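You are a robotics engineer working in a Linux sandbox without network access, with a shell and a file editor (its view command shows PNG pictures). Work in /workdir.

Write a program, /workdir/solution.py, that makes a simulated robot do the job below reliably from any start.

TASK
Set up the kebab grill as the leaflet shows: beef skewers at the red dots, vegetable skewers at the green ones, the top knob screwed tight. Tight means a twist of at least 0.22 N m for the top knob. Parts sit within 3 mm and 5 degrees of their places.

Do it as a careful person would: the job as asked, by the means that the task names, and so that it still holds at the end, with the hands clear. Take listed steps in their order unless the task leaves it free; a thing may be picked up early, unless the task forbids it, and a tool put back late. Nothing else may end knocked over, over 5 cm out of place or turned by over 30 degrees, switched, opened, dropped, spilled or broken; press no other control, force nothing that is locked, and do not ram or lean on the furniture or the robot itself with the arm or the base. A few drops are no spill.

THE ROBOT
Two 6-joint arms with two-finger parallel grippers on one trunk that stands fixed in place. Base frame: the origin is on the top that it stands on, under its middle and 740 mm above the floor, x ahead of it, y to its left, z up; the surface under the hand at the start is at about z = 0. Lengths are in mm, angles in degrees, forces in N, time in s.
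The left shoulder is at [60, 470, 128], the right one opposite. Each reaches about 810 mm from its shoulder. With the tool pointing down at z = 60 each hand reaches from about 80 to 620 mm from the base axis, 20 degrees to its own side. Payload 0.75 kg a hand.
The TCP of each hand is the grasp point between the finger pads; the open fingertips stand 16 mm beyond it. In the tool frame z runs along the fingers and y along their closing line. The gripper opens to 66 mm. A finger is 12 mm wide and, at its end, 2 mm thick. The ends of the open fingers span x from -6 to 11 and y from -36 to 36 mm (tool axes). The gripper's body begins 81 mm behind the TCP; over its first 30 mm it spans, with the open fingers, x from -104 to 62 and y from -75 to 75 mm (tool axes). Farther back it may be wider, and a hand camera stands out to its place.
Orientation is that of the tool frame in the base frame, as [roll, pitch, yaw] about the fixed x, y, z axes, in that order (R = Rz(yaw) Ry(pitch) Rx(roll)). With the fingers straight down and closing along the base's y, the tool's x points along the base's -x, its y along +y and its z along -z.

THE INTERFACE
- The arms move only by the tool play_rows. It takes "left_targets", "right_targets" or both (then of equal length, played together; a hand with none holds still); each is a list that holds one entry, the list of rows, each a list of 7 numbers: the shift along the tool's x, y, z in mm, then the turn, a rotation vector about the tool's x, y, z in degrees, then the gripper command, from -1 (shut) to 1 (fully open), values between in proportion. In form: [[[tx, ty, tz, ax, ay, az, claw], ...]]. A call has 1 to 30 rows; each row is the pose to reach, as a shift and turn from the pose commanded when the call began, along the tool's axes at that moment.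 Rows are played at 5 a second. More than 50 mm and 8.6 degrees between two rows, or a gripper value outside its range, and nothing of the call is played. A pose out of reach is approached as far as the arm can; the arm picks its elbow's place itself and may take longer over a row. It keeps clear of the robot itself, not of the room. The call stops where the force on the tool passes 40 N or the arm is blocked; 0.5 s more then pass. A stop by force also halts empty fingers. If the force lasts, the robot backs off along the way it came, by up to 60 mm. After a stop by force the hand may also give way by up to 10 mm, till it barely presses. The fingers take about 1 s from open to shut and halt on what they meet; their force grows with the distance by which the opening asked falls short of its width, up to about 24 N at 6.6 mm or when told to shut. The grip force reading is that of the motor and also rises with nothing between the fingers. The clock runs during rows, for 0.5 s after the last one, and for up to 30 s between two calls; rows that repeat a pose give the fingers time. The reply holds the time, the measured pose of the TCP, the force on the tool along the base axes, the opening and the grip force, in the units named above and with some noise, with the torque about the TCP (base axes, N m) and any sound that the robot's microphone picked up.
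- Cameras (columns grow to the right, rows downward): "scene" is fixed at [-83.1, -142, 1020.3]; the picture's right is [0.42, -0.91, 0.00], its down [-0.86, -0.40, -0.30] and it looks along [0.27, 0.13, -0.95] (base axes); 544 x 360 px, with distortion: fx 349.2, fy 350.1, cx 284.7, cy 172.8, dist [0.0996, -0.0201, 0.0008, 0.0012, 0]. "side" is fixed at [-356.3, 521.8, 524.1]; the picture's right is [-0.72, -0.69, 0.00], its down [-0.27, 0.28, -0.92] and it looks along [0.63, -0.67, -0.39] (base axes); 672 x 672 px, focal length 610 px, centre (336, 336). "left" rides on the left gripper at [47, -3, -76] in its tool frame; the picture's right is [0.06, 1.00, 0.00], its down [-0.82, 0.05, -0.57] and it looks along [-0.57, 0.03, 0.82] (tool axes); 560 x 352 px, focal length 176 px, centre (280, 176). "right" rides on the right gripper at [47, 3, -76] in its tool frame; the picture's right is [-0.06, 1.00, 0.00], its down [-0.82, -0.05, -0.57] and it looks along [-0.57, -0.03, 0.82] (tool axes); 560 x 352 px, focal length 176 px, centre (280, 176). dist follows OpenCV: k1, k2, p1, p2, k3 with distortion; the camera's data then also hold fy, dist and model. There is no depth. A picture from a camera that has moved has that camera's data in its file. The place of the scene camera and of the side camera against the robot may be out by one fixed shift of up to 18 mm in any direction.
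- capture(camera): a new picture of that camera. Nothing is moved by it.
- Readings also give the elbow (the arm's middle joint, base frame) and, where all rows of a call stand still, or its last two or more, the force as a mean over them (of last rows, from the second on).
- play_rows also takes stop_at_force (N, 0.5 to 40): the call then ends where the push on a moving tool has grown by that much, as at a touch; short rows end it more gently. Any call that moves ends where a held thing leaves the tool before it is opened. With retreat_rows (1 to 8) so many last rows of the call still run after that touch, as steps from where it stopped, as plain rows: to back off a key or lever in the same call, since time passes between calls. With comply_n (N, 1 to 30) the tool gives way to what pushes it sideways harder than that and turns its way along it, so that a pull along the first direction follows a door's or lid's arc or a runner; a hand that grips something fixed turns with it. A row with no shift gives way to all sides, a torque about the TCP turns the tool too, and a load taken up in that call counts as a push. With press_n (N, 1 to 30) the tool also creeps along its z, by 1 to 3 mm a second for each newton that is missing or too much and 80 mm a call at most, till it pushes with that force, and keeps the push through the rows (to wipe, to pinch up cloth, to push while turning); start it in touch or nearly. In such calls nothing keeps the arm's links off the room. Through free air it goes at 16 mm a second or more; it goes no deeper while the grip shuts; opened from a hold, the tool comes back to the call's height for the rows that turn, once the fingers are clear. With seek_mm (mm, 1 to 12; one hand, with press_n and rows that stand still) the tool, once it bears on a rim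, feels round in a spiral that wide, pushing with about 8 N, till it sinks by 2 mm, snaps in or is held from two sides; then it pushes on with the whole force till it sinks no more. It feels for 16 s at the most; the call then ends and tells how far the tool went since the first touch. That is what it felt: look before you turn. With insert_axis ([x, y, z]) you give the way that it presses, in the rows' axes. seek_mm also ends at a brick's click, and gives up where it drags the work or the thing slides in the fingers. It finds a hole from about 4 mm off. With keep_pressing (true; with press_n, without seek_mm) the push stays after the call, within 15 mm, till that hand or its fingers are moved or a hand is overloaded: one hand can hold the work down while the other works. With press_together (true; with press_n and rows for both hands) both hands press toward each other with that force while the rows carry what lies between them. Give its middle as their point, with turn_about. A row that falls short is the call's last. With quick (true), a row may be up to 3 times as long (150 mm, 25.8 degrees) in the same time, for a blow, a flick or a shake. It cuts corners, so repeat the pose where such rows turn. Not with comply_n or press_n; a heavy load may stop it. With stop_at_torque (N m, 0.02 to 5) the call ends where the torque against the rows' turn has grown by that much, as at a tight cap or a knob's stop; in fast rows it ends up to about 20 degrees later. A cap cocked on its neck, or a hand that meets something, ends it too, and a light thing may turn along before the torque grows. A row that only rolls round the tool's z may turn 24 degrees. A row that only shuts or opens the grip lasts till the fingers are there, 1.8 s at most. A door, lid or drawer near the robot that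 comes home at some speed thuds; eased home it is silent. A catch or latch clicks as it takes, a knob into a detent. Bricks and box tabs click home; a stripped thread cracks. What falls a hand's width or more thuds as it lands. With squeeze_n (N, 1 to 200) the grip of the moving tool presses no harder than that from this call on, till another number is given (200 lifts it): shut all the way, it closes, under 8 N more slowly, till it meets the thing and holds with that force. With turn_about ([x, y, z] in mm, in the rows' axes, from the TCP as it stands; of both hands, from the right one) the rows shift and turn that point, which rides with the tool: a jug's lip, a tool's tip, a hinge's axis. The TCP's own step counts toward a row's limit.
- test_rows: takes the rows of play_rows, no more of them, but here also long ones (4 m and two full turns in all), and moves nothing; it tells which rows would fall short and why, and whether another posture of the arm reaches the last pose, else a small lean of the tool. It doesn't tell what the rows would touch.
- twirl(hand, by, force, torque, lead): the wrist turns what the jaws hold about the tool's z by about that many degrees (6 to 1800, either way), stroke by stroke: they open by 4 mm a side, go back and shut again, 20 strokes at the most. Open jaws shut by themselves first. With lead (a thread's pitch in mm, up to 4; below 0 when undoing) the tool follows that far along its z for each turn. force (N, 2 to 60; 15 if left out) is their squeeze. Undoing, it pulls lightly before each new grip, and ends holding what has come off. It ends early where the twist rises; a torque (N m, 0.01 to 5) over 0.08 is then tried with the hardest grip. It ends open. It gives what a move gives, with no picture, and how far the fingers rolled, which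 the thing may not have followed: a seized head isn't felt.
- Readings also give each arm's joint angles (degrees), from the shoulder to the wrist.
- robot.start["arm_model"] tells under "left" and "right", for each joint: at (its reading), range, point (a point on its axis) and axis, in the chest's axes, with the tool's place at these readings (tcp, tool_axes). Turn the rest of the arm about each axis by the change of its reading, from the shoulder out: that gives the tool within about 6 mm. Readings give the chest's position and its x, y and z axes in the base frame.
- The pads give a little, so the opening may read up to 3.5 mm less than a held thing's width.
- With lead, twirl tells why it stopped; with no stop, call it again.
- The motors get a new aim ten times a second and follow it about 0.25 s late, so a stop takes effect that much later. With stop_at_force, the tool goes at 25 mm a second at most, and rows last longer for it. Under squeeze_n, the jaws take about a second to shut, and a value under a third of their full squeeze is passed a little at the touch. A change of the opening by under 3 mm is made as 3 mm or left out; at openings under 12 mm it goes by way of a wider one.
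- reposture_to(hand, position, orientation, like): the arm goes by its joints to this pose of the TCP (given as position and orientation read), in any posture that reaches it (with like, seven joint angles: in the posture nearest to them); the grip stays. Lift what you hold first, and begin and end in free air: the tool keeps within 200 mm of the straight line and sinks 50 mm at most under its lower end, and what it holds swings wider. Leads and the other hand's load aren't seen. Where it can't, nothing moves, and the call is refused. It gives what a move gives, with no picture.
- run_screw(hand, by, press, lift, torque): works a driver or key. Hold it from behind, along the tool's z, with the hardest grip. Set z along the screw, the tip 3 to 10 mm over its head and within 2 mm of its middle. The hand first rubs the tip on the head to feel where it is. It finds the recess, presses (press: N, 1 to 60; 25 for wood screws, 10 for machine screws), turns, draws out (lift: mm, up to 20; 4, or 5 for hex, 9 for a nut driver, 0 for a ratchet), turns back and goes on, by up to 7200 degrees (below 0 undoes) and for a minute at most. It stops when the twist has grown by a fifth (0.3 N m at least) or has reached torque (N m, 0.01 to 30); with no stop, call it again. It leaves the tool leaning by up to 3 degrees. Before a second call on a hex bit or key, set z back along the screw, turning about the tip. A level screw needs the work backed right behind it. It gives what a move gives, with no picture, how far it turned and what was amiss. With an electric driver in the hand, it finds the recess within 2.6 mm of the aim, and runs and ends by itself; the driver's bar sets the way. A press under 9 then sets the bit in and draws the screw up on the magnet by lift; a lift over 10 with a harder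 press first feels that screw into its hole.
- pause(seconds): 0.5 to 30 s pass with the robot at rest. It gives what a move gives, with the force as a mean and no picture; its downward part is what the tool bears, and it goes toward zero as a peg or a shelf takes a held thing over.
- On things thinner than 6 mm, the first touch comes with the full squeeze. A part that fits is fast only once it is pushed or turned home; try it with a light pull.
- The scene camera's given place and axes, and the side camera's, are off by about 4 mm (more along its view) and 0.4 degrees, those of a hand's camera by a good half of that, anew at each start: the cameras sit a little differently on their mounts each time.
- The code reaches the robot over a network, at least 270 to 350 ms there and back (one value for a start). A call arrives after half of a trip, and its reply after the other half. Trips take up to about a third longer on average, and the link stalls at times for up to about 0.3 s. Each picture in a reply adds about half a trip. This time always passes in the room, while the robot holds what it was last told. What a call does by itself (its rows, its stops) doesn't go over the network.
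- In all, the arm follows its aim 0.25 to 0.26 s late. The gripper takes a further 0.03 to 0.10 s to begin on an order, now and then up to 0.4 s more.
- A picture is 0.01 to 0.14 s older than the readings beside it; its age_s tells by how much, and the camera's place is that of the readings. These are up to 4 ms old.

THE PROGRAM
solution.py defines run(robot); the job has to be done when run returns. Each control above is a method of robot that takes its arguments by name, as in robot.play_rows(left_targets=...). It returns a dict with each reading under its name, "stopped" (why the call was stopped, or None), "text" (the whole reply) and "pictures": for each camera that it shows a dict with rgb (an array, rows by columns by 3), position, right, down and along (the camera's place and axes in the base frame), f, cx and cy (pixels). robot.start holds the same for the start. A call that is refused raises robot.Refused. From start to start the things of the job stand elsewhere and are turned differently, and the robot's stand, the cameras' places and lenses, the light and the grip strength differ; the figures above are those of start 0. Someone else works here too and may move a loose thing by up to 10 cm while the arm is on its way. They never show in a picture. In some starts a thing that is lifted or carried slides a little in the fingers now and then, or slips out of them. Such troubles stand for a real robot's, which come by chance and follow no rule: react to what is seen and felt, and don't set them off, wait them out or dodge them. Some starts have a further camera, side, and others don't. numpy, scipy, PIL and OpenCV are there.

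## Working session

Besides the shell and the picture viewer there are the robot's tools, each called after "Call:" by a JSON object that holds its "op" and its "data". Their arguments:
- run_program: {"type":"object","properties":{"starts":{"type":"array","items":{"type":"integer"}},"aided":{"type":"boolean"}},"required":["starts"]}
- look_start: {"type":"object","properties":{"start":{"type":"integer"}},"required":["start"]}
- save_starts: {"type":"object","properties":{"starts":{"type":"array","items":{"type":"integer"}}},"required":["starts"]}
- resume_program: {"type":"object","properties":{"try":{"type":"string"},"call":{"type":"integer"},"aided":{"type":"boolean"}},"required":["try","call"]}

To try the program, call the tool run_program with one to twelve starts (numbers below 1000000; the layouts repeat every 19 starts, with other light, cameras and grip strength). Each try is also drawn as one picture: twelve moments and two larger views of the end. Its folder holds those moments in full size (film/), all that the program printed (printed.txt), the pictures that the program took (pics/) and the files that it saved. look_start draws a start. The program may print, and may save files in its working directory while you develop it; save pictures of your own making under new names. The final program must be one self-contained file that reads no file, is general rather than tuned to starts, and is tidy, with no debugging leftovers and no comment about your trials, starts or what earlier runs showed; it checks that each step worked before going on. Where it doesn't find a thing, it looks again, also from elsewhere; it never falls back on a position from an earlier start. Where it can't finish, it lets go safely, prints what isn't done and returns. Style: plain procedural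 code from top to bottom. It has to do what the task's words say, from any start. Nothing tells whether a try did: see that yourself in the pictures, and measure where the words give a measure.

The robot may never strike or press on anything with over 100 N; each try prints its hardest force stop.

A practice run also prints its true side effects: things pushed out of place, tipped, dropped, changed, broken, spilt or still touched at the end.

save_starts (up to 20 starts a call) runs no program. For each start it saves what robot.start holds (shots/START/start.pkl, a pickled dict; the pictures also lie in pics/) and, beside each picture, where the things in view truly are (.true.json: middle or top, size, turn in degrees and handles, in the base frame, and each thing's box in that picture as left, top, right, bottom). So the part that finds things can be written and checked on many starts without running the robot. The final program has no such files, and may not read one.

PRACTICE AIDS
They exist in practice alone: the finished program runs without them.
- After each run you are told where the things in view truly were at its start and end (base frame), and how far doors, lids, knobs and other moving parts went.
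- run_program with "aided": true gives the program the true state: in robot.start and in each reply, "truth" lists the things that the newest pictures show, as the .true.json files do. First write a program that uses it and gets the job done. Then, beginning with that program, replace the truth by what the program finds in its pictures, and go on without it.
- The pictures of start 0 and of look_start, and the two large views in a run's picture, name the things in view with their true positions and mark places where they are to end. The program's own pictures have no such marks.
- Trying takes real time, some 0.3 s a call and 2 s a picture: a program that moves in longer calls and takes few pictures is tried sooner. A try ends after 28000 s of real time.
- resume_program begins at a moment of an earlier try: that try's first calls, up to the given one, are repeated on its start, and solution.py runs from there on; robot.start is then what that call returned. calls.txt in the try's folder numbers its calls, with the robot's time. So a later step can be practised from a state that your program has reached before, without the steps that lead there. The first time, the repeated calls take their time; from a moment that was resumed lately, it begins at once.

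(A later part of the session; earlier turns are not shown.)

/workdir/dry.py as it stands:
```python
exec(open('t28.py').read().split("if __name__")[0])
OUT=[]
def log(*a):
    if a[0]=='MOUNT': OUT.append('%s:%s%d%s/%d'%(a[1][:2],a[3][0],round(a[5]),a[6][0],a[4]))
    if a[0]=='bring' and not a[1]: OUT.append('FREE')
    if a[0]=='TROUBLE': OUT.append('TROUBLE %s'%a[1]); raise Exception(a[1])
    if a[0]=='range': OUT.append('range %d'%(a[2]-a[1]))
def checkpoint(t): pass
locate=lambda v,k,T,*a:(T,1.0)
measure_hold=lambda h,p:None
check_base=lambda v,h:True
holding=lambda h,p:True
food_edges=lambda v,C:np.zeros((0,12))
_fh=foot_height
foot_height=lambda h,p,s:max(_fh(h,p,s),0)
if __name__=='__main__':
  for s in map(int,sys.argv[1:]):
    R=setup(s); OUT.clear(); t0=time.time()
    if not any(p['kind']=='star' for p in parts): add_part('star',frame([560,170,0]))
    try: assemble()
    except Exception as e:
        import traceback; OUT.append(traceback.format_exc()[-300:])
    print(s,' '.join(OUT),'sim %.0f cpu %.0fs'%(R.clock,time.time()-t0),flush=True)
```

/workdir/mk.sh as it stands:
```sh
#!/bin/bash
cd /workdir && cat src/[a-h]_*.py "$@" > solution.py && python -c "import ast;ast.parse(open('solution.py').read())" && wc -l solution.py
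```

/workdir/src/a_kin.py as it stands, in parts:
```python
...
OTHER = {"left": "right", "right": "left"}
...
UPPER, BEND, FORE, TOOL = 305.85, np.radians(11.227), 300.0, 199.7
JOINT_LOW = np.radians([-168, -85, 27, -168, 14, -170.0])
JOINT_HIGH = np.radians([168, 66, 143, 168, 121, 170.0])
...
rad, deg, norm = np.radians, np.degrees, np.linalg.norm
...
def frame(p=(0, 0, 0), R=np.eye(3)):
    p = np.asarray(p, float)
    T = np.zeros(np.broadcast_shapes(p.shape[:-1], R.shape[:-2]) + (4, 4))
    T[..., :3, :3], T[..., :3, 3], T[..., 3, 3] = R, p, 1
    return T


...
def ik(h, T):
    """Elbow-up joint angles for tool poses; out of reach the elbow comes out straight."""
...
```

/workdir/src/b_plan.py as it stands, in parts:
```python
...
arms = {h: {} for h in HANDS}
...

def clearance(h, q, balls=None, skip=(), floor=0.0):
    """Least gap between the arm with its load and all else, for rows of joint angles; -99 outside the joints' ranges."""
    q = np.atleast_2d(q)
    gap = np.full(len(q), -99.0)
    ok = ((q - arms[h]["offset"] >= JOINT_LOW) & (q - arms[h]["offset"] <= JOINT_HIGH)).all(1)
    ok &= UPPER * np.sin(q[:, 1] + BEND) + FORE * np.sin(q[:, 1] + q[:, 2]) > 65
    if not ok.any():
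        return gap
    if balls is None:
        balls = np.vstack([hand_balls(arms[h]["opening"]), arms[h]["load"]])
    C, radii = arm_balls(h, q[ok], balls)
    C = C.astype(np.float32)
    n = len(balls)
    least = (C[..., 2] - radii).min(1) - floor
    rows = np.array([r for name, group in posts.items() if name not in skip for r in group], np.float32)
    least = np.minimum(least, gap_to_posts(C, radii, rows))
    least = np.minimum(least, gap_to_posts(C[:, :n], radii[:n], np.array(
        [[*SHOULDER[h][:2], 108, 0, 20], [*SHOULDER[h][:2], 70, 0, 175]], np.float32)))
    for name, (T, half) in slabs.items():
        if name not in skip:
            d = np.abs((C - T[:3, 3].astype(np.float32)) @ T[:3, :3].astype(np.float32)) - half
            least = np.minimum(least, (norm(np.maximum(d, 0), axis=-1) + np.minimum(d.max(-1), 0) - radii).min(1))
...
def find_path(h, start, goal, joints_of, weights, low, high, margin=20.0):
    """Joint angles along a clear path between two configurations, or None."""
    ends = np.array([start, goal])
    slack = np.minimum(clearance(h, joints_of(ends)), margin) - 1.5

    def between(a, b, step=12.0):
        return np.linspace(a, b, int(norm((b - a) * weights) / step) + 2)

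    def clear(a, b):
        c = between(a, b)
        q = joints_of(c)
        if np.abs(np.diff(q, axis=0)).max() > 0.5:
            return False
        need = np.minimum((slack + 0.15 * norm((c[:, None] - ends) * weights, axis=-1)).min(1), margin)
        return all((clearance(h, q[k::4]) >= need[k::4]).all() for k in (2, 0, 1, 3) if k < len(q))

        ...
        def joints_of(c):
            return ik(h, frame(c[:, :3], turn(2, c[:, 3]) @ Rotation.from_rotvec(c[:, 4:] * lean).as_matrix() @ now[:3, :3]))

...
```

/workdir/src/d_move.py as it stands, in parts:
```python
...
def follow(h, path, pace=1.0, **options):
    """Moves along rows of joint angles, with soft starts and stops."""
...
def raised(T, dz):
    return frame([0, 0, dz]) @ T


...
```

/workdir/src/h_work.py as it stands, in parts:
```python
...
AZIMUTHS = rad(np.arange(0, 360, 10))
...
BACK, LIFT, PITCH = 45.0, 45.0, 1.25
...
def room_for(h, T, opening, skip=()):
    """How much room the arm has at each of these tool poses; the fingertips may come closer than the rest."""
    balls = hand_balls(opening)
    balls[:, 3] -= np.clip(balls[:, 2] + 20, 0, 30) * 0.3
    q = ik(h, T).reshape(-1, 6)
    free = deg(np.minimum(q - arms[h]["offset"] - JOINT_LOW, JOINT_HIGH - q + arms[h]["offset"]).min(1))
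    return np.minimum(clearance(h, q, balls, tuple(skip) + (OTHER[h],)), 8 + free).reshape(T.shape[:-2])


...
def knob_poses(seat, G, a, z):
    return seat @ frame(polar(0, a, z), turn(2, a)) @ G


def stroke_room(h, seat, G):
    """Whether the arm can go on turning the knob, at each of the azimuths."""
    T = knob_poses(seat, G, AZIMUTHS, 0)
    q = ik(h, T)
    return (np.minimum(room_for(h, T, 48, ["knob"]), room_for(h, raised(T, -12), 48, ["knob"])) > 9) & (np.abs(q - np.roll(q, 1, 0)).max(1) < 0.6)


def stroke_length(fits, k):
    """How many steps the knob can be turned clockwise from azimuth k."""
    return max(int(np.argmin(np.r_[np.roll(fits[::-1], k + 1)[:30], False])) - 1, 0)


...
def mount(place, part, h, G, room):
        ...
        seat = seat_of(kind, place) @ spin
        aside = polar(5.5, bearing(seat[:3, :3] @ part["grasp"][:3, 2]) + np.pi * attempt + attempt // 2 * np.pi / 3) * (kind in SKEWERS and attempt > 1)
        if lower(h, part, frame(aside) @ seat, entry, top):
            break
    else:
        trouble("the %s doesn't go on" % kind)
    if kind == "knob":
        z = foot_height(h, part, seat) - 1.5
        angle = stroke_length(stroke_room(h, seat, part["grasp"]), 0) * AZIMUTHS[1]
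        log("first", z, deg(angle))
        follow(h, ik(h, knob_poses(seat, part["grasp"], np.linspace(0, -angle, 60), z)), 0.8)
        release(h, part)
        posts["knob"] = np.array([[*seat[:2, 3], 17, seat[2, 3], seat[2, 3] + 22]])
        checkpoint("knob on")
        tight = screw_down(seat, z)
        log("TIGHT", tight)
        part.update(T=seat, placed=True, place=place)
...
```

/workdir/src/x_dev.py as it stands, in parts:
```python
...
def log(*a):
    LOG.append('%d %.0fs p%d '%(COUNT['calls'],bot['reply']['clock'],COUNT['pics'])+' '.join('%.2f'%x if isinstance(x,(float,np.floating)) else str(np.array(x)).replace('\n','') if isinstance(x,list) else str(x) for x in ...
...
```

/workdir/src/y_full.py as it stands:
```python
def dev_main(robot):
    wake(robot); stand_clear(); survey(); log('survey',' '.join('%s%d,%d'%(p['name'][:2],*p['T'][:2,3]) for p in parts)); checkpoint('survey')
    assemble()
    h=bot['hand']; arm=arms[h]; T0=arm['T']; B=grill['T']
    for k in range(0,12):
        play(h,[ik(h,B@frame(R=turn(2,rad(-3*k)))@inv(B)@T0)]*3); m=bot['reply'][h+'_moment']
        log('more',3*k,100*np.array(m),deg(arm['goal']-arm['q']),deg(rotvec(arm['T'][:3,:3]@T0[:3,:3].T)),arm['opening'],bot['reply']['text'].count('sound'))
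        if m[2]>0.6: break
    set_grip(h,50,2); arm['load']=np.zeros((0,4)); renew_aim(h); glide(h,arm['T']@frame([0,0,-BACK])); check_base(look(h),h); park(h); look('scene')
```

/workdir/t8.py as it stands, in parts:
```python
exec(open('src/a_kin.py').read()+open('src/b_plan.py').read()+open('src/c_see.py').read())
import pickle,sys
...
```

```bash
cd /workdir && python - <<'EOF'
s=open('src/b_plan.py').read()
s=s.replace('''def clearance(h, q, balls=None, skip=(), floor=0.0):
    """Least gap between the arm with its load and all else, for rows of joint angles; -99 outside the joints' ranges."""
    q = np.atleast_2d(q)
    gap = np.full(len(q), -99.0)
    ok = ((q - arms[h]["offset"] >= JOINT_LOW) & (q - arms[h]["offset"] <= JOINT_HIGH)).all(1)
    ok &= UPPER * np.sin(q[:, 1] + BEND) + FORE * np.sin(q[:, 1] + q[:, 2]) > 65
''','''def joint_room(h, q):
    """How many degrees the joints are from the ends of their ranges, and the wrist from the waist's axis."""
    read = q - arms[h]["offset"]
    out = UPPER * np.sin(q[..., 1] + BEND) + FORE * np.sin(q[..., 1] + q[..., 2])
    return np.minimum(deg(np.minimum(read - JOINT_LOW, JOINT_HIGH - read).min(-1)), (out - 65) / 5)


def clearance(h, q, balls=None, skip=(), give=0.0):
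    """Least gap between the arm with its load and all else, for rows of joint angles; -99 outside the joints' ranges."""
    q = np.atleast_2d(q)
    gap = np.full(len(q), -99.0)
    ok = joint_room(h, q) >= -give
''')
s=s.replace("(C[..., 2] - radii).min(1) - floor","(C[..., 2] - radii).min(1)")
s=s.replace('''    slack = np.minimum(clearance(h, joints_of(ends)), margin) - 1.5
''','''    give = max(0.1 - joint_room(h, joints_of(ends)[0]), 0)
    slack = np.minimum(clearance(h, joints_of(ends), give=give), margin) - 1.5
    if slack[1] < -20:
        return None
''')
s=s.replace("clearance(h, q[k::4]) >= need","clearance(h, q[k::4], give=give) >= need")
open('src/b_plan.py','w').write(s)
s=open('src/h_work.py').read()
s=s.replace('''    free = deg(np.minimum(q - arms[h]["offset"] - JOINT_LOW, JOINT_HIGH - q + arms[h]["offset"]).min(1))
    return np.minimum(clearance(h, q, balls, tuple(skip) + (OTHER[h],)), 8 + free).reshape(T.shape[:-2])''','''    return np.minimum(clearance(h, q, balls, tuple(skip) + (OTHER[h],)), 8 + joint_room(h, q)).reshape(T.shape[:-2])''')
s=s.replace('''def stroke_room(h, seat, G):''','''def stroke_room(h, seat, G, back=0.0):''')
s=s.replace('''    return (np.minimum(room_for(h, T, 48, ["knob"]), room_for(h, raised(T, -12), 48, ["knob"])) > 9) & (np.abs(q - np.roll(q, 1, 0)).max(1) < 0.6)''','''    room = room_for(h, np.stack([T @ frame([0, 0, -back]), raised(T, -12)]), 48, ["knob"]).min(0)
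    return (room > 9) & (np.abs(q - np.roll(q, 1, 0)).max(1) < 0.6)''')
s=s.replace('''stroke_room(h, seat, part["grasp"]), 0)''','''stroke_room(h, seat, part["grasp"], BACK), 0)''')
open('src/h_work.py','w').write(s)
s=open('dry.py').read()
s=s.replace("    if a[0]=='range'","    if a[0]=='first': OUT.append('first %d'%a[2])\n    if a[0]=='range'")
open('dry.py','w').write(s)
EOF
grep -n "floor" src/[a-h]_*.py; (OMP_NUM_THREADS=1 python dry.py 2 7 9 1 3 > d1.txt &  OMP_NUM_THREADS=1 python dry.py 11 13 4 6 8 > d2.txt; wait); cat d1.txt d2.txt
```

```text
2 co:r46o/7 gu:l40o/15 cu:l50o/8 cu:r33o/15 cu:r33o/15 cu:r25o/16 cu:r25o/16 cu:r33o/20 be:l25u/20 be:l25u/21 be:l25u/19 ve:l25u/16 ve:l25u/18 ve:l25u/18 st:l20u/14 kn:r20o/11 first 0 range 220 sim 1129 cpu 53s
7 co:r46o/7 gu:l50o/18 cu:l25o/16 cu:l25o/16 cu:l25o/16 cu:r25o/16 cu:r25o/16 cu:r25o/16 be:l25u/22 be:l25u/23 be:l25u/22 ve:l25u/16 ve:l25u/16 ve:l25u/18 st:l20u/14 kn:r28o/12 first 20 range 170 sim 1143 cpu 40s
9 co:r46o/7 gu:r50o/21 cu:l25o/16 cu:l42o/14 cu:r25o/16 cu:r25o/16 cu:r25o/16 cu:r25o/16 be:l25u/20 be:l25u/22 be:l25u/23 ve:l25u/16 ve:l25u/17 ve:l25u/27 st:l20o/14 kn:r20o/12 first 10 range 160 sim 1153 cpu 45s
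1 co:r46o/5 gu:l50o/22 cu:l25o/13 cu:l25o/16 cu:l42o/19 cu:r33o/25 cu:r25o/16 cu:r25o/16 be:l25u/22 be:l25u/22 be:l25u/21 ve:l25u/17 ve:l25u/18 ve:l25u/18 st:l20u/14 kn:r36o/12 first 20 range 270 sim 1100 cpu 43s
3 co:r46o/7 gu:r50o/20 cu:l25o/16 cu:r33o/15 cu:l33o/18 cu:r25o/16 cu:r25o/16 cu:r25o/16 be:l35u/16 be:l25u/19 be:l25u/20 ve:l25u/16 ve:l25u/16 ve:l25u/18 st:l20o/12 kn:r20o/12 first 10 range 110 sim 1177 cpu 30s
11 co:r46o/2 gu:r50o/20 cu:l25o/16 cu:l25o/16 cu:r25o/16 cu:r25o/16 cu:r25o/16 cu:r33o/19 be:l25u/20 be:l25u/19 be:l25u/23 ve:l25u/12 FREE ve:l25u/18 ve:l25u/21 st:l20u/14 kn:r20o/12 first 20 range 150 sim 1138 cpu 53s
13 co:r46o/2 gu:l50o/19 cu:l25o/9 cu:l33o/18 cu:r25o/16 cu:r25o/16 cu:r25o/16 cu:r33o/21 be:l25u/20 be:l25u/21 be:l25u/22 ve:l25u/16 ve:l25u/16 ve:l25u/25 st:l20u/14 kn:r28o/12 first 10 range 150 sim 1130 cpu 36s
4 co:r46o/7 gu:l50o/22 cu:l25o/11 cu:l33o/16 cu:r33o/15 cu:r25o/16 cu:r25o/16 cu:r33o/17 be:l25u/21 be:l25u/22 be:l25u/22 ve:l25u/16 ve:l25u/20 ve:l25u/18 st:l20u/14 kn:r28o/12 first 10 range 220 sim 1153 cpu 33s
6 co:r46o/7 gu:r50o/22 cu:l50u/17 cu:r50o/12 cu:r25o/14 cu:r33o/25 cu:r25o/16 cu:r25o/16 be:l25u/19 be:l25u/22 be:l25u/22 ve:l25u/12 FREE ve:l25u/23 ve:l25u/18 st:l20u/14 kn:r20o/12 first 29 range 180 sim 1184 cpu 38s
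8 co:r53u/5 gu:l50o/22 cu:l50o/12 cu:l25o/16 cu:r25o/16 cu:r33o/21 cu:r33o/24 cu:r25o/16 be:l25u/22 be:l25u/20 be:l25u/22 ve:l25u/16 ve:l25u/18 ve:l25u/18 st:l20u/14 kn:r36o/12 first 0 range 249 sim 1089 cpu 47s
```

```bash
cd /workdir && python - <<'EOF'
s=open('src/h_work.py').read()
s=s.replace('''        angle = stroke_length(stroke_room(h, seat, part["grasp"], BACK), 0) * AZIMUTHS[1]
        log("first", z, deg(angle))
        follow(h, ik(h, knob_poses(seat, part["grasp"], np.linspace(0, -angle, 60), z)), 0.8)
''','')
s=s.replace("def stroke_room(h, seat, G, back=0.0):","def stroke_room(h, seat, G):").replace("np.stack([T @ frame([0, 0, -back]), raised(T, -12)])","np.stack([T, raised(T, -12)])")
open('src/h_work.py','w').write(s)
EOF
./mk.sh src/x_dev.py src/y_full.py; OMP_NUM_THREADS=1 python dry.py 10
```

```text
1507 solution.py
10 co:r46o/7 gu:l50o/20 cu:l33o/8 cu:l25o/16 cu:r42o/14 cu:r25o/16 cu:r33o/20 cu:r33o/22 be:l25u/20 be:l25u/20 be:l25u/21 ve:l25u/16 ve:l25u/18 ve:l25u/18 st:l20u/14 kn:r36o/12 range 249 sim 1108 cpu 29s
```

Call:
{"op": "run_program", "data": {"starts": [20,21,23,25,26,27,29,32,33,34,35,36], "aided": true}}

```text
start 20: the program ran to its end; ended at 742 s after 259 calls; force stops 0; side effects: none; picture: runs/009_start20/film.png
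truly, at the start (base frame, mm): kebab grill base middle [229.0, 104.0, 127.0], turned -93.0 degrees; heater collar middle [413.0, -183.0, 10.0], turned -82.0 degrees; heater guard middle [293.0, -71.0, 82.0], turned -75.0 degrees; drip cup middle [211.0, -90.0, 21.0], turned -132.0 degrees; beef skewer middle [208.0, 348.0, 107.0], turned -93.0 degrees; drip cup middle [88.0, -83.0, 21.0], turned 6.0 degrees; vegetable skewer middle [205.0, 286.0, 107.0], turned -93.0 degrees; drip cup middle [109.0, -185.0, 21.0], turned -110.0 degrees; beef skewer middle [267.0, 283.0, 107.0], turned -93.0 degrees; drip cup middle [190.0, -270.0, 21.0], turned -146.0 degrees; vegetable skewer middle [270.0, 345.0, 107.0], turned -93.0 degrees; drip cup middle [299.0, -152.0, 21.0], turned 64.0 degrees; beef skewer middle [332.0, 342.0, 107.0], turned -93.0 degrees; drip cup middle [300.0, -263.0, 21.0], turned -70.0 degrees; vegetable skewer middle [328.0, 280.0, 107.0], turned -93.0 degrees; top star middle [495.0, 260.0, 8.0], turned 78.0 degrees
truly, at the end (base frame, mm): kebab grill base middle [229.0, 104.0, 127.0], turned -93.0 degrees; heater collar middle [229.0, 105.0, 55.0], turned -102.0 degrees; heater guard middle [229.0, 105.0, 139.0], turned -79.0 degrees; drip cup middle [202.0, 158.0, 66.0], turned -122.0 degrees; beef skewer middle [208.0, 348.0, 107.0], turned -93.0 degrees; drip cup middle [261.0, 154.0, 66.0], turned 0.0 degrees; vegetable skewer middle [205.0, 286.0, 107.0], turned -93.0 degrees; drip cup middle [290.0, 101.0, 66.0], turned -180.0 degrees; beef skewer middle [267.0, 283.0, 107.0], turned -93.0 degrees; drip cup middle [190.0, -270.0, 21.0], turned -146.0 degrees; vegetable skewer middle [270.0, 345.0, 107.0], turned -93.0 degrees; drip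 cup middle [196.0, 54.0, 66.0], turned -58.0 degrees; beef skewer middle [332.0, 342.0, 107.0], turned -93.0 degrees; drip cup middle [169.0, 107.0, 66.0], turned 94.0 degrees; vegetable skewer middle [328.0, 280.0, 107.0], turned -93.0 degrees; top star middle [495.0, 260.0, 8.0], turned 78.0 degrees
_move
    kind = loose[0]["kind"]
           ~~~~~^^^
IndexError: list index out of range

real 1601 s {'calls': 259, 'pics': 49}

start 21: the program ran to its end; ended at 298 s after 82 calls; force stops 0; side effects: none; picture: runs/009_start21/film.png
truly, at the start (base frame, mm): kebab grill base middle [240.0, 50.0, 127.0], turned 177.0 degrees; heater collar middle [397.0, -117.0, 10.0], turned 152.0 degrees; heater guard middle [450.0, 252.0, 82.0], turned -84.0 degrees; drip cup middle [333.0, -242.0, 21.0], turned 104.0 degrees; beef skewer middle [258.0, 266.0, 107.0], turned -89.0 degrees; drip cup middle [63.0, -281.0, 21.0], turned 79.0 degrees; vegetable skewer middle [259.0, 204.0, 107.0], turned -89.0 degrees; drip cup middle [234.0, -179.0, 21.0], turned -29.0 degrees; beef skewer middle [321.0, 205.0, 107.0], turned -89.0 degrees; drip cup middle [168.0, -285.0, 21.0], turned -28.0 degrees; vegetable skewer middle [320.0, 267.0, 107.0], turned -89.0 degrees; drip cup middle [418.0, -316.0, 21.0], turned -21.0 degrees; beef skewer middle [382.0, 268.0, 107.0], turned -89.0 degrees; drip cup middle [265.0, -367.0, 21.0], turned 57.0 degrees; vegetable skewer middle [383.0, 206.0, 107.0], turned -89.0 degrees; top star middle [522.0, 121.0, 8.0], turned -96.0 degrees
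truly, at the end (base frame, mm): kebab grill base middle [325.0, 10.0, 127.0], turned 177.0 degrees; heater collar middle [325.0, 11.0, 55.0], turned 141.0 degrees; heater guard middle [450.0, 252.0, 82.0], turned -84.0 degrees; drip cup middle [333.0, -242.0, 21.0], turned 104.0 degrees; beef skewer middle [258.0, 266.0, 107.0], turned -89.0 degrees; drip cup middle [63.0, -281.0, 21.0], turned 79.0 degrees; vegetable skewer middle [259.0, 204.0, 107.0], turned -89.0 degrees; drip cup middle [234.0, -179.0, 21.0], turned -29.0 degrees; beef skewer middle [321.0, 205.0, 107.0], turned -89.0 degrees; drip cup middle [168.0, -285.0, 21.0], turned -28.0 degrees; vegetable skewer middle [320.0, 267.0, 107.0], turned -89.0 degrees; drip cup middle [418.0, -316.0, 21.0], turned -21.0 degrees; beef skewer middle [382.0, 268.0, 107.0], turned -89.0 degrees; drip cup middle [265.0, -367.0, 21.0], turned 57.0 degrees; vegetable skewer middle [383.0, 206.0, 107.0], turned -89.0 degrees; top star middle [522.0, 121.0, 8.0], turned -96.0 degrees
y", line 442, in trouble
    raise RuntimeError(why)
RuntimeError: the collar isn't found

real 897 s {'calls': 82, 'pics': 22}

start 23: the program ran to its end; ended at 1643 s after 652 calls; force stops 0; side effects: none; picture: runs/009_start23/film.png
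truly, at the start (base frame, mm): kebab grill base middle [270.0, 69.0, 127.0], turned -168.0 degrees; heater collar middle [428.0, -203.0, 10.0], turned -94.0 degrees; heater guard middle [188.0, -128.0, 82.0], turned -88.0 degrees; drip cup middle [211.0, -194.0, 21.0], turned 173.0 degrees; beef skewer middle [207.0, 339.0, 107.0], turned -109.0 degrees; drip cup middle [324.0, -112.0, 21.0], turned -78.0 degrees; vegetable skewer middle [187.0, 280.0, 107.0], turned -109.0 degrees; drip cup middle [381.0, -314.0, 21.0], turned 174.0 degrees; beef skewer middle [246.0, 260.0, 107.0], turned -109.0 degrees; drip cup middle [263.0, -325.0, 21.0], turned 105.0 degrees; vegetable skewer middle [266.0, 319.0, 107.0], turned -109.0 degrees; drip cup middle [155.0, -325.0, 21.0], turned 77.0 degrees; beef skewer middle [325.0, 299.0, 107.0], turned -109.0 degrees; drip cup middle [304.0, -189.0, 21.0], turned -83.0 degrees; vegetable skewer middle [305.0, 240.0, 107.0], turned -109.0 degrees; top star middle [541.0, 252.0, 8.0], turned -63.0 degrees
truly, at the end (base frame, mm): kebab grill base middle [270.0, 70.0, 127.0], turned -168.0 degrees; heater collar middle [270.0, 70.0, 55.0], turned -6.0 degrees; heater guard middle [270.0, 71.0, 139.0], turned -57.0 degrees; drip cup middle [315.0, 110.0, 66.0], turned 98.0 degrees; beef skewer middle [326.0, 53.0, 155.0], turned 163.0 degrees; drip cup middle [257.0, 129.0, 66.0], turned -64.0 degrees; vegetable skewer middle [213.0, 85.0, 155.0], turned -136.0 degrees; drip cup middle [213.0, 88.0, 66.0], turned -57.0 degrees; beef skewer middle [226.0, 26.0, 155.0], turned -123.0 degrees; drip cup middle [283.0, 11.0, 66.0], turned 42.0 degrees; vegetable skewer middle [313.0, 112.0, 155.0], turned -119.0 degrees; drip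 cup middle [226.0, 30.0, 66.0], turned -99.0 degrees; beef skewer middle [254.0, 139.0, 143.0], turned -134.0 degrees; drip cup middle [327.0, 52.0, 66.0], turned 162.0 degrees; vegetable skewer middle [284.0, 10.0, 155.0], turned -79.0 degrees; top star middle [270.0, 70.0, 230.0], turned -103.0 degrees
.py", line 442, in trouble
    raise RuntimeError(why)
RuntimeError: the knob isn't found

real 3635 s {'calls': 652, 'pics': 106}

start 25: the program did not end by itself; ended at 565 s after 184 calls; force stops 0; side effects: none; picture: runs/009_start25/film.png
truly, at the start (base frame, mm): kebab grill base middle [238.0, 12.0, 127.0], turned -67.0 degrees; heater collar middle [480.0, -215.0, 10.0], turned -90.0 degrees; heater guard middle [493.0, -15.0, 82.0], turned 40.0 degrees; drip cup middle [126.0, -256.0, 21.0], turned -46.0 degrees; beef skewer middle [210.0, 255.0, 107.0], turned -71.0 degrees; drip cup middle [409.0, -351.0, 21.0], turned 89.0 degrees; vegetable skewer middle [230.0, 197.0, 107.0], turned -71.0 degrees; drip cup middle [260.0, -203.0, 21.0], turned -116.0 degrees; beef skewer middle [289.0, 217.0, 107.0], turned -71.0 degrees; drip cup middle [219.0, -289.0, 21.0], turned 5.0 degrees; vegetable skewer middle [268.0, 276.0, 107.0], turned -71.0 degrees; drip cup middle [369.0, -183.0, 21.0], turned -116.0 degrees; beef skewer middle [327.0, 296.0, 107.0], turned -71.0 degrees; drip cup middle [344.0, -276.0, 21.0], turned 7.0 degrees; vegetable skewer middle [347.0, 238.0, 107.0], turned -71.0 degrees; top star middle [563.0, 196.0, 8.0], turned 11.0 degrees
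truly, at the end (base frame, mm): kebab grill base middle [238.0, 12.0, 127.0], turned -67.0 degrees; heater collar middle [238.0, 12.0, 55.0], turned 13.0 degrees; heater guard middle [239.0, 5.0, 147.0], turned 53.0 degrees; drip cup middle [245.0, 71.0, 66.0], turned -129.0 degrees; beef skewer middle [210.0, 255.0, 107.0], turned -71.0 degrees; drip cup middle [409.0, -351.0, 21.0], turned 89.0 degrees; vegetable skewer middle [230.0, 197.0, 107.0], turned -71.0 degrees; drip cup middle [190.0, 48.0, 66.0], turned 7.0 degrees; beef skewer middle [289.0, 217.0, 107.0], turned -71.0 degrees; drip cup middle [293.0, 35.0, 66.0], turned -60.0 degrees; vegetable skewer middle [268.0, 276.0, 107.0], turned -71.0 degrees; drip cup middle [369.0, -183.0, 21.0], turned -116.0 degrees; beef skewer middle [327.0, 296.0, 107.0], turned -71.0 degrees; drip cup middle [344.0, -276.0, 21.0], turned 7.0 degrees; vegetable skewer middle [347.0, 238.0, 107.0], turned -71.0 degrees; top star middle [563.0, 196.0, 8.0], turned 11.0 degrees

start 26: the program did not end by itself; ended at 274 s after 82 calls; force stops 0; side effects: none; picture: runs/009_start26/film.png
truly, at the start (base frame, mm): kebab grill base middle [310.0, 40.0, 127.0], turned -90.0 degrees; heater collar middle [290.0, -339.0, 10.0], turned -53.0 degrees; heater guard middle [442.0, 299.0, 82.0], turned -63.0 degrees; drip cup middle [117.0, -117.0, 21.0], turned -73.0 degrees; beef skewer middle [211.0, 311.0, 107.0], turned -97.0 degrees; drip cup middle [205.0, -116.0, 21.0], turned -91.0 degrees; vegetable skewer middle [204.0, 250.0, 107.0], turned -97.0 degrees; drip cup middle [109.0, 29.0, 21.0], turned 163.0 degrees; beef skewer middle [265.0, 242.0, 107.0], turned -97.0 degrees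; drip cup middle [312.0, -242.0, 21.0], turned -156.0 degrees; vegetable skewer middle [273.0, 304.0, 107.0], turned -97.0 degrees; drip cup middle [378.0, -141.0, 21.0], turned -111.0 degrees; beef skewer middle [334.0, 297.0, 107.0], turned -97.0 degrees; drip cup middle [406.0, -305.0, 21.0], turned 108.0 degrees; vegetable skewer middle [327.0, 235.0, 107.0], turned -97.0 degrees; top star middle [500.0, 135.0, 8.0], turned -90.0 degrees
truly, at the end (base frame, mm): kebab grill base middle [310.0, 40.0, 127.0], turned -90.0 degrees; heater collar middle [311.0, 40.0, 55.0], turned 108.0 degrees; heater guard middle [442.0, 299.0, 82.0], turned -63.0 degrees; drip cup middle [117.0, -117.0, 21.0], turned -73.0 degrees; beef skewer middle [211.0, 311.0, 107.0], turned -97.0 degrees; drip cup middle [205.0, -116.0, 21.0], turned -91.0 degrees; vegetable skewer middle [204.0, 250.0, 107.0], turned -97.0 degrees; drip cup middle [109.0, 29.0, 21.0], turned 163.0 degrees; beef skewer middle [265.0, 242.0, 107.0], turned -97.0 degrees; drip cup middle [312.0, -242.0, 21.0], turned -156.0 degrees; vegetable skewer middle [273.0, 304.0, 107.0], turned -97.0 degrees; drip cup middle [378.0, -141.0, 21.0], turned -111.0 degrees; beef skewer middle [334.0, 297.0, 107.0], turned -97.0 degrees; drip cup middle [406.0, -305.0, 21.0], turned 108.0 degrees; vegetable skewer middle [327.0, 235.0, 107.0], turned -97.0 degrees; top star middle [500.0, 135.0, 8.0], turned -90.0 degrees

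start 27: the program did not end by itself; ended at 408 s after 129 calls; force stops 0; side effects: none; picture: runs/009_start27/film.png
truly, at the start (base frame, mm): kebab grill base middle [248.0, 83.0, 127.0], turned -97.0 degrees; heater collar middle [407.0, -207.0, 10.0], turned -102.0 degrees; heater guard middle [432.0, 15.0, 82.0], turned -4.0 degrees; drip cup middle [212.0, -200.0, 21.0], turned -9.0 degrees; beef skewer middle [231.0, 303.0, 107.0], turned -82.0 degrees; drip cup middle [4.0, -106.0, 21.0], turned -95.0 degrees; vegetable skewer middle [240.0, 242.0, 107.0], turned -82.0 degrees; drip cup middle [103.0, -118.0, 21.0], turned -83.0 degrees; beef skewer middle [301.0, 250.0, 107.0], turned -82.0 degrees; drip cup middle [171.0, -314.0, 21.0], turned 31.0 degrees; vegetable skewer middle [293.0, 311.0, 107.0], turned -82.0 degrees; drip cup middle [409.0, -122.0, 21.0], turned -67.0 degrees; beef skewer middle [354.0, 320.0, 107.0], turned -82.0 degrees; drip cup middle [297.0, -258.0, 21.0], turned -46.0 degrees; vegetable skewer middle [363.0, 258.0, 107.0], turned -82.0 degrees; top star middle [535.0, 169.0, 8.0], turned -21.0 degrees
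truly, at the end (base frame, mm): kebab grill base middle [248.0, 83.0, 127.0], turned -97.0 degrees; heater collar middle [248.0, 84.0, 55.0], turned -100.0 degrees; heater guard middle [247.0, 85.0, 139.0], turned -40.0 degrees; drip cup middle [242.0, -123.0, 21.0], turned -2.0 degrees; beef skewer middle [231.0, 303.0, 107.0], turned -82.0 degrees; drip cup middle [4.0, -106.0, 21.0], turned -95.0 degrees; vegetable skewer middle [240.0, 242.0, 107.0], turned -82.0 degrees; drip cup middle [103.0, -118.0, 21.0], turned -83.0 degrees; beef skewer middle [301.0, 250.0, 107.0], turned -82.0 degrees; drip cup middle [171.0, -314.0, 21.0], turned 31.0 degrees; vegetable skewer middle [293.0, 311.0, 107.0], turned -82.0 degrees; drip cup middle [409.0, -122.0, 21.0], turned -67.0 degrees; beef skewer middle [354.0, 320.0, 107.0], turned -82.0 degrees; drip cup middle [297.0, -258.0, 21.0], turned -46.0 degrees; vegetable skewer middle [363.0, 258.0, 107.0], turned -82.0 degrees; top star middle [535.0, 169.0, 8.0], turned -21.0 degrees

start 29: the program did not end by itself; ended at 232 s after 71 calls; force stops 0; side effects: kb collar is still touched; picture: runs/009_start29/film.png
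truly, at the start (base frame, mm): kebab grill base middle [245.0, 89.0, 127.0], turned -13.0 degrees; heater collar middle [421.0, -227.0, 10.0], turned -10.0 degrees; heater guard middle [361.0, -98.0, 82.0], turned -91.0 degrees; drip cup middle [124.0, -99.0, 21.0], turned 14.0 degrees; beef skewer middle [225.0, 319.0, 107.0], turned -88.0 degrees; drip cup middle [243.0, -270.0, 21.0], turned 23.0 degrees; vegetable skewer middle [227.0, 257.0, 107.0], turned -88.0 degrees; drip cup middle [339.0, -255.0, 21.0], turned -118.0 degrees; beef skewer middle [289.0, 259.0, 107.0], turned -88.0 degrees; drip cup middle [212.0, -109.0, 21.0], turned -102.0 degrees; vegetable skewer middle [287.0, 321.0, 107.0], turned -88.0 degrees; drip cup middle [77.0, -269.0, 21.0], turned -7.0 degrees; beef skewer middle [349.0, 323.0, 107.0], turned -88.0 degrees; drip cup middle [319.0, -175.0, 21.0], turned 94.0 degrees; vegetable skewer middle [351.0, 261.0, 107.0], turned -88.0 degrees; top star middle [542.0, 222.0, 8.0], turned 164.0 degrees
truly, at the end (base frame, mm): kebab grill base middle [245.0, 89.0, 127.0], turned -13.0 degrees; heater collar middle [400.0, -288.0, 10.0], turned -12.0 degrees; heater guard middle [361.0, -98.0, 82.0], turned -91.0 degrees; drip cup middle [124.0, -99.0, 21.0], turned 14.0 degrees; beef skewer middle [225.0, 319.0, 107.0], turned -88.0 degrees; drip cup middle [243.0, -270.0, 21.0], turned 23.0 degrees; vegetable skewer middle [227.0, 257.0, 107.0], turned -88.0 degrees; drip cup middle [339.0, -255.0, 21.0], turned -118.0 degrees; beef skewer middle [289.0, 259.0, 107.0], turned -88.0 degrees; drip cup middle [212.0, -109.0, 21.0], turned -102.0 degrees; vegetable skewer middle [287.0, 321.0, 107.0], turned -88.0 degrees; drip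 cup middle [77.0, -269.0, 21.0], turned -7.0 degrees; beef skewer middle [349.0, 323.0, 107.0], turned -88.0 degrees; drip cup middle [319.0, -175.0, 21.0], turned 94.0 degrees; vegetable skewer middle [351.0, 261.0, 107.0], turned -88.0 degrees; top star middle [542.0, 222.0, 8.0], turned 164.0 degrees

start 32: the program did not end by itself; ended at 691 s after 246 calls; force stops 0; side effects: none; picture: runs/009_start32/film.png
truly, at the start (base frame, mm): kebab grill base middle [316.0, 28.0, 127.0], turned 180.0 degrees; heater collar middle [474.0, -73.0, 10.0], turned -4.0 degrees; heater guard middle [555.0, 60.0, 82.0], turned -125.0 degrees; drip cup middle [144.0, -208.0, 21.0], turned -122.0 degrees; beef skewer middle [204.0, 233.0, 107.0], turned -63.0 degrees; drip cup middle [163.0, -308.0, 21.0], turned 19.0 degrees; vegetable skewer middle [232.0, 178.0, 107.0], turned -63.0 degrees; drip cup middle [265.0, -192.0, 21.0], turned 104.0 degrees; beef skewer middle [287.0, 206.0, 107.0], turned -63.0 degrees; drip cup middle [102.0, -16.0, 21.0], turned 135.0 degrees; vegetable skewer middle [259.0, 261.0, 107.0], turned -63.0 degrees; drip cup middle [434.0, -235.0, 21.0], turned 154.0 degrees; beef skewer middle [314.0, 290.0, 107.0], turned -63.0 degrees; drip cup middle [250.0, -313.0, 21.0], turned -116.0 degrees; vegetable skewer middle [343.0, 234.0, 107.0], turned -63.0 degrees; top star middle [549.0, 226.0, 8.0], turned -5.0 degrees
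truly, at the end (base frame, mm): kebab grill base middle [316.0, 28.0, 127.0], turned 180.0 degrees; heater collar middle [316.0, 28.0, 55.0], turned 51.0 degrees; heater guard middle [315.0, 29.0, 139.0], turned -155.0 degrees; drip cup middle [316.0, 88.0, 66.0], turned -165.0 degrees; beef skewer middle [204.0, 233.0, 107.0], turned -63.0 degrees; drip cup middle [264.0, 58.0, 66.0], turned 150.0 degrees; vegetable skewer middle [232.0, 178.0, 107.0], turned -63.0 degrees; drip cup middle [368.0, -2.0, 66.0], turned -16.0 degrees; beef skewer middle [287.0, 206.0, 107.0], turned -63.0 degrees; drip cup middle [367.0, 58.0, 66.0], turned -148.0 degrees; vegetable skewer middle [259.0, 261.0, 107.0], turned -63.0 degrees; drip cup middle [264.0, -2.0, 66.0], turned -87.0 degrees; beef skewer middle [314.0, 290.0, 107.0], turned -63.0 degrees; drip cup middle [316.0, -32.0, 66.0], turned 150.0 degrees; vegetable skewer middle [343.0, 234.0, 107.0], turned -63.0 degrees; top star middle [549.0, 226.0, 8.0], turned -5.0 degrees

start 33: the program ran to its end; ended at 1490 s after 563 calls; force stops 0; side effects: none; picture: runs/009_start33/film.png
truly, at the start (base frame, mm): kebab grill base middle [279.0, 21.0, 127.0], turned -103.0 degrees; heater collar middle [306.0, -158.0, 10.0], turned -9.0 degrees; heater guard middle [419.0, -174.0, 82.0], turned -44.0 degrees; drip cup middle [154.0, -267.0, 21.0], turned -20.0 degrees; beef skewer middle [243.0, 254.0, 107.0], turned -79.0 degrees; drip cup middle [273.0, -255.0, 21.0], turned -26.0 degrees; vegetable skewer middle [254.0, 193.0, 107.0], turned -79.0 degrees; drip cup middle [105.0, -78.0, 21.0], turned 68.0 degrees; beef skewer middle [315.0, 204.0, 107.0], turned -79.0 degrees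; drip cup middle [319.0, -365.0, 21.0], turned 51.0 degrees; vegetable skewer middle [304.0, 265.0, 107.0], turned -79.0 degrees; drip cup middle [444.0, -262.0, 21.0], turned 30.0 degrees; beef skewer middle [365.0, 276.0, 107.0], turned -79.0 degrees; drip cup middle [460.0, -37.0, 21.0], turned 171.0 degrees; vegetable skewer middle [376.0, 215.0, 107.0], turned -79.0 degrees; top star middle [521.0, 170.0, 8.0], turned 106.0 degrees
truly, at the end (base frame, mm): kebab grill base middle [279.0, 21.0, 127.0], turned -103.0 degrees; heater collar middle [278.0, 20.0, 55.0], turned 18.0 degrees; heater guard middle [278.0, 20.0, 139.0], turned 33.0 degrees; drip cup middle [261.0, 79.0, 66.0], turned 96.0 degrees; beef skewer middle [221.0, 33.0, 155.0], turned -108.0 degrees; drip cup middle [237.0, -22.0, 66.0], turned 100.0 degrees; vegetable skewer middle [260.0, 77.0, 155.0], turned -138.0 degrees; drip cup middle [296.0, -36.0, 66.0], turned -15.0 degrees; beef skewer middle [299.0, -35.0, 155.0], turned -73.0 degrees; drip cup middle [220.0, 35.0, 66.0], turned -131.0 degrees; vegetable skewer middle [338.0, 10.0, 155.0], turned -45.0 degrees; drip cup middle [337.0, 8.0, 66.0], turned -73.0 degrees; beef skewer middle [317.0, 66.0, 155.0], turned -74.0 degrees; drip cup middle [319.0, 66.0, 66.0], turned 69.0 degrees; vegetable skewer middle [240.0, -24.0, 155.0], turned -98.0 degrees; top star middle [279.0, 21.0, 230.0], turned 77.0 degrees
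real 3663 s {'calls': 563, 'pics': 92}

start 34: the program ran to its end; ended at 1146 s after 453 calls; force stops 0; side effects: kb skewer0 is still touched; picture: runs/009_start34/film.png
truly, at the start (base frame, mm): kebab grill base middle [232.0, 80.0, 127.0], turned 173.0 degrees; heater collar middle [396.0, -236.0, 10.0], turned -35.0 degrees; heater guard middle [437.0, 33.0, 82.0], turned 0.0 degrees; drip cup middle [153.0, -137.0, 21.0], turned -99.0 degrees; beef skewer middle [128.0, 337.0, 107.0], turned -85.0 degrees; drip cup middle [43.0, -109.0, 21.0], turned -107.0 degrees; vegetable skewer middle [134.0, 275.0, 107.0], turned -85.0 degrees; drip cup middle [127.0, -249.0, 21.0], turned -18.0 degrees; beef skewer middle [195.0, 281.0, 107.0], turned -85.0 degrees; drip cup middle [237.0, -319.0, 21.0], turned 115.0 degrees; vegetable skewer middle [190.0, 342.0, 107.0], turned -85.0 degrees; drip cup middle [269.0, -82.0, 21.0], turned 9.0 degrees; beef skewer middle [252.0, 348.0, 107.0], turned -85.0 degrees; drip cup middle [212.0, -217.0, 21.0], turned -170.0 degrees; vegetable skewer middle [257.0, 286.0, 107.0], turned -85.0 degrees; top star middle [487.0, 263.0, 8.0], turned -70.0 degrees
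truly, at the end (base frame, mm): kebab grill base middle [232.0, 80.0, 127.0], turned 173.0 degrees; heater collar middle [232.0, 81.0, 55.0], turned 80.0 degrees; heater guard middle [232.0, 82.0, 139.0], turned -11.0 degrees; drip cup middle [239.0, 140.0, 66.0], turned -167.0 degrees; beef skewer middle [268.0, 40.0, 200.0], turned -43.0 degrees; drip cup middle [281.0, 44.0, 66.0], turned -163.0 degrees; vegetable skewer middle [134.0, 275.0, 107.0], turned -85.0 degrees; drip cup middle [287.0, 103.0, 66.0], turned -142.0 degrees; beef skewer middle [179.0, 54.0, 155.0], turned -52.0 degrees; drip cup middle [177.0, 57.0, 66.0], turned -90.0 degrees; vegetable skewer middle [190.0, 342.0, 107.0], turned -85.0 degrees; drip cup middle [225.0, 20.0, 66.0], turned -43.0 degrees; beef skewer middle [235.0, 140.0, 155.0], turned -100.0 degrees; drip cup middle [184.0, 117.0, 66.0], turned -18.0 degrees; vegetable skewer middle [257.0, 286.0, 107.0], turned -85.0 degrees; top star middle [487.0, 263.0, 8.0], turned -70.0 degrees
 "solution.py", line 442, in trouble
    raise RuntimeError(why)
RuntimeError: still held

real 2339 s {'calls': 453, 'pics': 78}

start 35: the program ran to its end; ended at 2115 s after 777 calls; force stops 0; side effects: none; picture: runs/009_start35/film.png
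truly, at the start (base frame, mm): kebab grill base middle [296.0, 19.0, 127.0], turned -97.0 degrees; heater collar middle [408.0, -173.0, 10.0], turned -93.0 degrees; heater guard middle [468.0, -7.0, 82.0], turned -88.0 degrees; drip cup middle [296.0, -159.0, 21.0], turned -130.0 degrees; beef skewer middle [199.0, 250.0, 107.0], turned -95.0 degrees; drip cup middle [180.0, -186.0, 21.0], turned 146.0 degrees; vegetable skewer middle [194.0, 188.0, 107.0], turned -95.0 degrees; drip cup middle [258.0, -284.0, 21.0], turned -45.0 degrees; beef skewer middle [255.0, 182.0, 107.0], turned -95.0 degrees; drip cup middle [165.0, -365.0, 21.0], turned 68.0 degrees; vegetable skewer middle [261.0, 244.0, 107.0], turned -95.0 degrees; drip cup middle [353.0, -264.0, 21.0], turned -105.0 degrees; beef skewer middle [323.0, 239.0, 107.0], turned -95.0 degrees; drip cup middle [342.0, -365.0, 21.0], turned 18.0 degrees; vegetable skewer middle [317.0, 177.0, 107.0], turned -95.0 degrees; top star middle [519.0, 143.0, 8.0], turned -27.0 degrees
truly, at the end (base frame, mm): kebab grill base middle [296.0, 19.0, 127.0], turned -97.0 degrees; heater collar middle [295.0, 19.0, 55.0], turned -123.0 degrees; heater guard middle [295.0, 18.0, 139.0], turned -83.0 degrees; drip cup middle [260.0, -29.0, 66.0], turned 117.0 degrees; beef skewer middle [437.0, 164.0, 13.0], turned 3.0 degrees; drip cup middle [331.0, 66.0, 66.0], turned 109.0 degrees; vegetable skewer middle [262.0, -31.0, 155.0], turned -169.0 degrees; drip cup middle [272.0, 74.0, 66.0], turned 85.0 degrees; beef skewer middle [236.0, 23.0, 155.0], turned -46.0 degrees; drip cup middle [319.0, -36.0, 66.0], turned -7.0 degrees; vegetable skewer middle [271.0, 72.0, 155.0], turned -73.0 degrees; drip cup middle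 [236.0, 26.0, 66.0], turned 67.0 degrees; beef skewer middle [322.0, -37.0, 155.0], turned -30.0 degrees; drip cup middle [355.0, 11.0, 66.0], turned -60.0 degrees; vegetable skewer middle [357.0, 13.0, 155.0], turned -45.0 degrees; top star middle [296.0, 19.0, 230.0], turned -36.0 degrees
real 5436 s {'calls': 777, 'pics': 117}

start 36: the program ran to its end; ended at 955 s after 363 calls; force stops 0; side effects: none; picture: runs/009_start36/film.png
truly, at the start (base frame, mm): kebab grill base middle [295.0, -14.0, 127.0], turned -100.0 degrees; heater collar middle [432.0, -213.0, 10.0], turned -71.0 degrees; heater guard middle [468.0, 6.0, 82.0], turned -79.0 degrees; drip cup middle [240.0, -204.0, 21.0], turned -86.0 degrees; beef skewer middle [205.0, 231.0, 107.0], turned -85.0 degrees; drip cup middle [443.0, -364.0, 21.0], turned -71.0 degrees; vegetable skewer middle [210.0, 169.0, 107.0], turned -85.0 degrees; drip cup middle [346.0, -344.0, 21.0], turned -14.0 degrees; beef skewer middle [272.0, 174.0, 107.0], turned -85.0 degrees; drip cup middle [342.0, -240.0, 21.0], turned -164.0 degrees; vegetable skewer middle [267.0, 236.0, 107.0], turned -85.0 degrees; drip cup middle [219.0, -313.0, 21.0], turned -26.0 degrees; beef skewer middle [329.0, 241.0, 107.0], turned -85.0 degrees; drip cup middle [113.0, -207.0, 21.0], turned -178.0 degrees; vegetable skewer middle [334.0, 180.0, 107.0], turned -85.0 degrees; top star middle [527.0, 205.0, 8.0], turned 10.0 degrees
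truly, at the end (base frame, mm): kebab grill base middle [295.0, -14.0, 127.0], turned -100.0 degrees; heater collar middle [295.0, -14.0, 55.0], turned 30.0 degrees; heater guard middle [294.0, -14.0, 139.0], turned -78.0 degrees; drip cup middle [355.0, -24.0, 66.0], turned 178.0 degrees; beef skewer middle [332.0, 35.0, 155.0], turned -93.0 degrees; drip cup middle [236.0, -3.0, 66.0], turned -3.0 degrees; vegetable skewer middle [210.0, 169.0, 107.0], turned -85.0 degrees; drip cup middle [275.0, 43.0, 66.0], turned 130.0 degrees; beef skewer middle [272.0, 174.0, 107.0], turned -85.0 degrees; drip cup middle [257.0, -61.0, 66.0], turned -7.0 degrees; vegetable skewer middle [267.0, 236.0, 107.0], turned -85.0 degrees; drip cup middle [316.0, -71.0, 66.0], turned -123.0 degrees; beef skewer middle [319.0, -70.0, 155.0], turned -29.0 degrees; drip cup middle [334.0, 33.0, 66.0], turned 115.0 degrees; vegetable skewer middle [334.0, 179.0, 107.0], turned -85.0 degrees; top star middle [527.0, 205.0, 8.0], turned 10.0 degrees
ine 442, in trouble
    raise RuntimeError(why)
RuntimeError: the beef skewer isn't found

real 1992 s {'calls': 363, 'pics': 66}
```

```bash
cd /workdir; for s in 25 26 27 29 32; do echo "== $s"; ls runs/009_start$s | tr '\n' ' '; cat runs/009_start$s/printed.txt | tail -5; tail -3 runs/009_start$s/calls.txt | cut -c1-300; done
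```

```text
== 25
calls.txt film film.png pics printed.txt solution.py 182 561.3 s play_rows
183 563.8 s play_rows
184 564.4 s capture
== 26
calls.txt film film.png pics printed.txt solution.py 80 270.1 s play_rows
81 272.6 s play_rows
82 273.2 s capture
== 27
calls.txt film film.png pics printed.txt solution.py 127 402.1 s play_rows
128 402.7 s capture
129 407.7 s play_rows
== 29
calls.txt film film.png pics printed.txt solution.py 69 228.0 s play_rows
70 230.0 s play_rows
71 232.0 s play_rows
== 32
calls.txt film film.png pics printed.txt solution.py 244 683.1 s play_rows
245 683.6 s capture
246 690.6 s play_rows
```

```bash
cd /workdir && free -m; nproc; cat /sys/fs/cgroup/memory.max /sys/fs/cgroup/memory.peak /sys/fs/cgroup/memory.events 2>/dev/null; dmesg 2>/dev/null | tail -20; for s in 20 21 23 25 26 27 29 32 33 34 35 36; do echo $s $(stat -c %y runs/009_start$s/calls.txt | cut -c12-19) $(ls -t runs/009_start$s/pics/* | head -1 | xargs stat -c %y | cut -c12-19) $(ls -tr runs/009_start$s/pics/* | head -1 | xargs stat -c %y | cut -c12-19); done
```

```text
               total        used        free      shared  buff/cache   available
Mem:            3984         335        3700          13         144        3649
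Swap:              0           0           0
2
20 00:00:00 00:00:00 00:00:00
21 00:00:00 00:00:00 00:00:00
23 00:00:00 00:00:00 00:00:00
25 00:00:00 00:00:00 00:00:00
26 00:00:00 00:00:00 00:00:00
27 00:00:00 00:00:00 00:00:00
29 00:00:00 00:00:00 00:00:00
32 00:00:00 00:00:00 00:00:00
33 00:00:00 00:00:00 00:00:00
34 00:00:00 00:00:00 00:00:00
35 00:00:00 00:00:00 00:00:00
36 00:00:00 00:00:00 00:00:00
```

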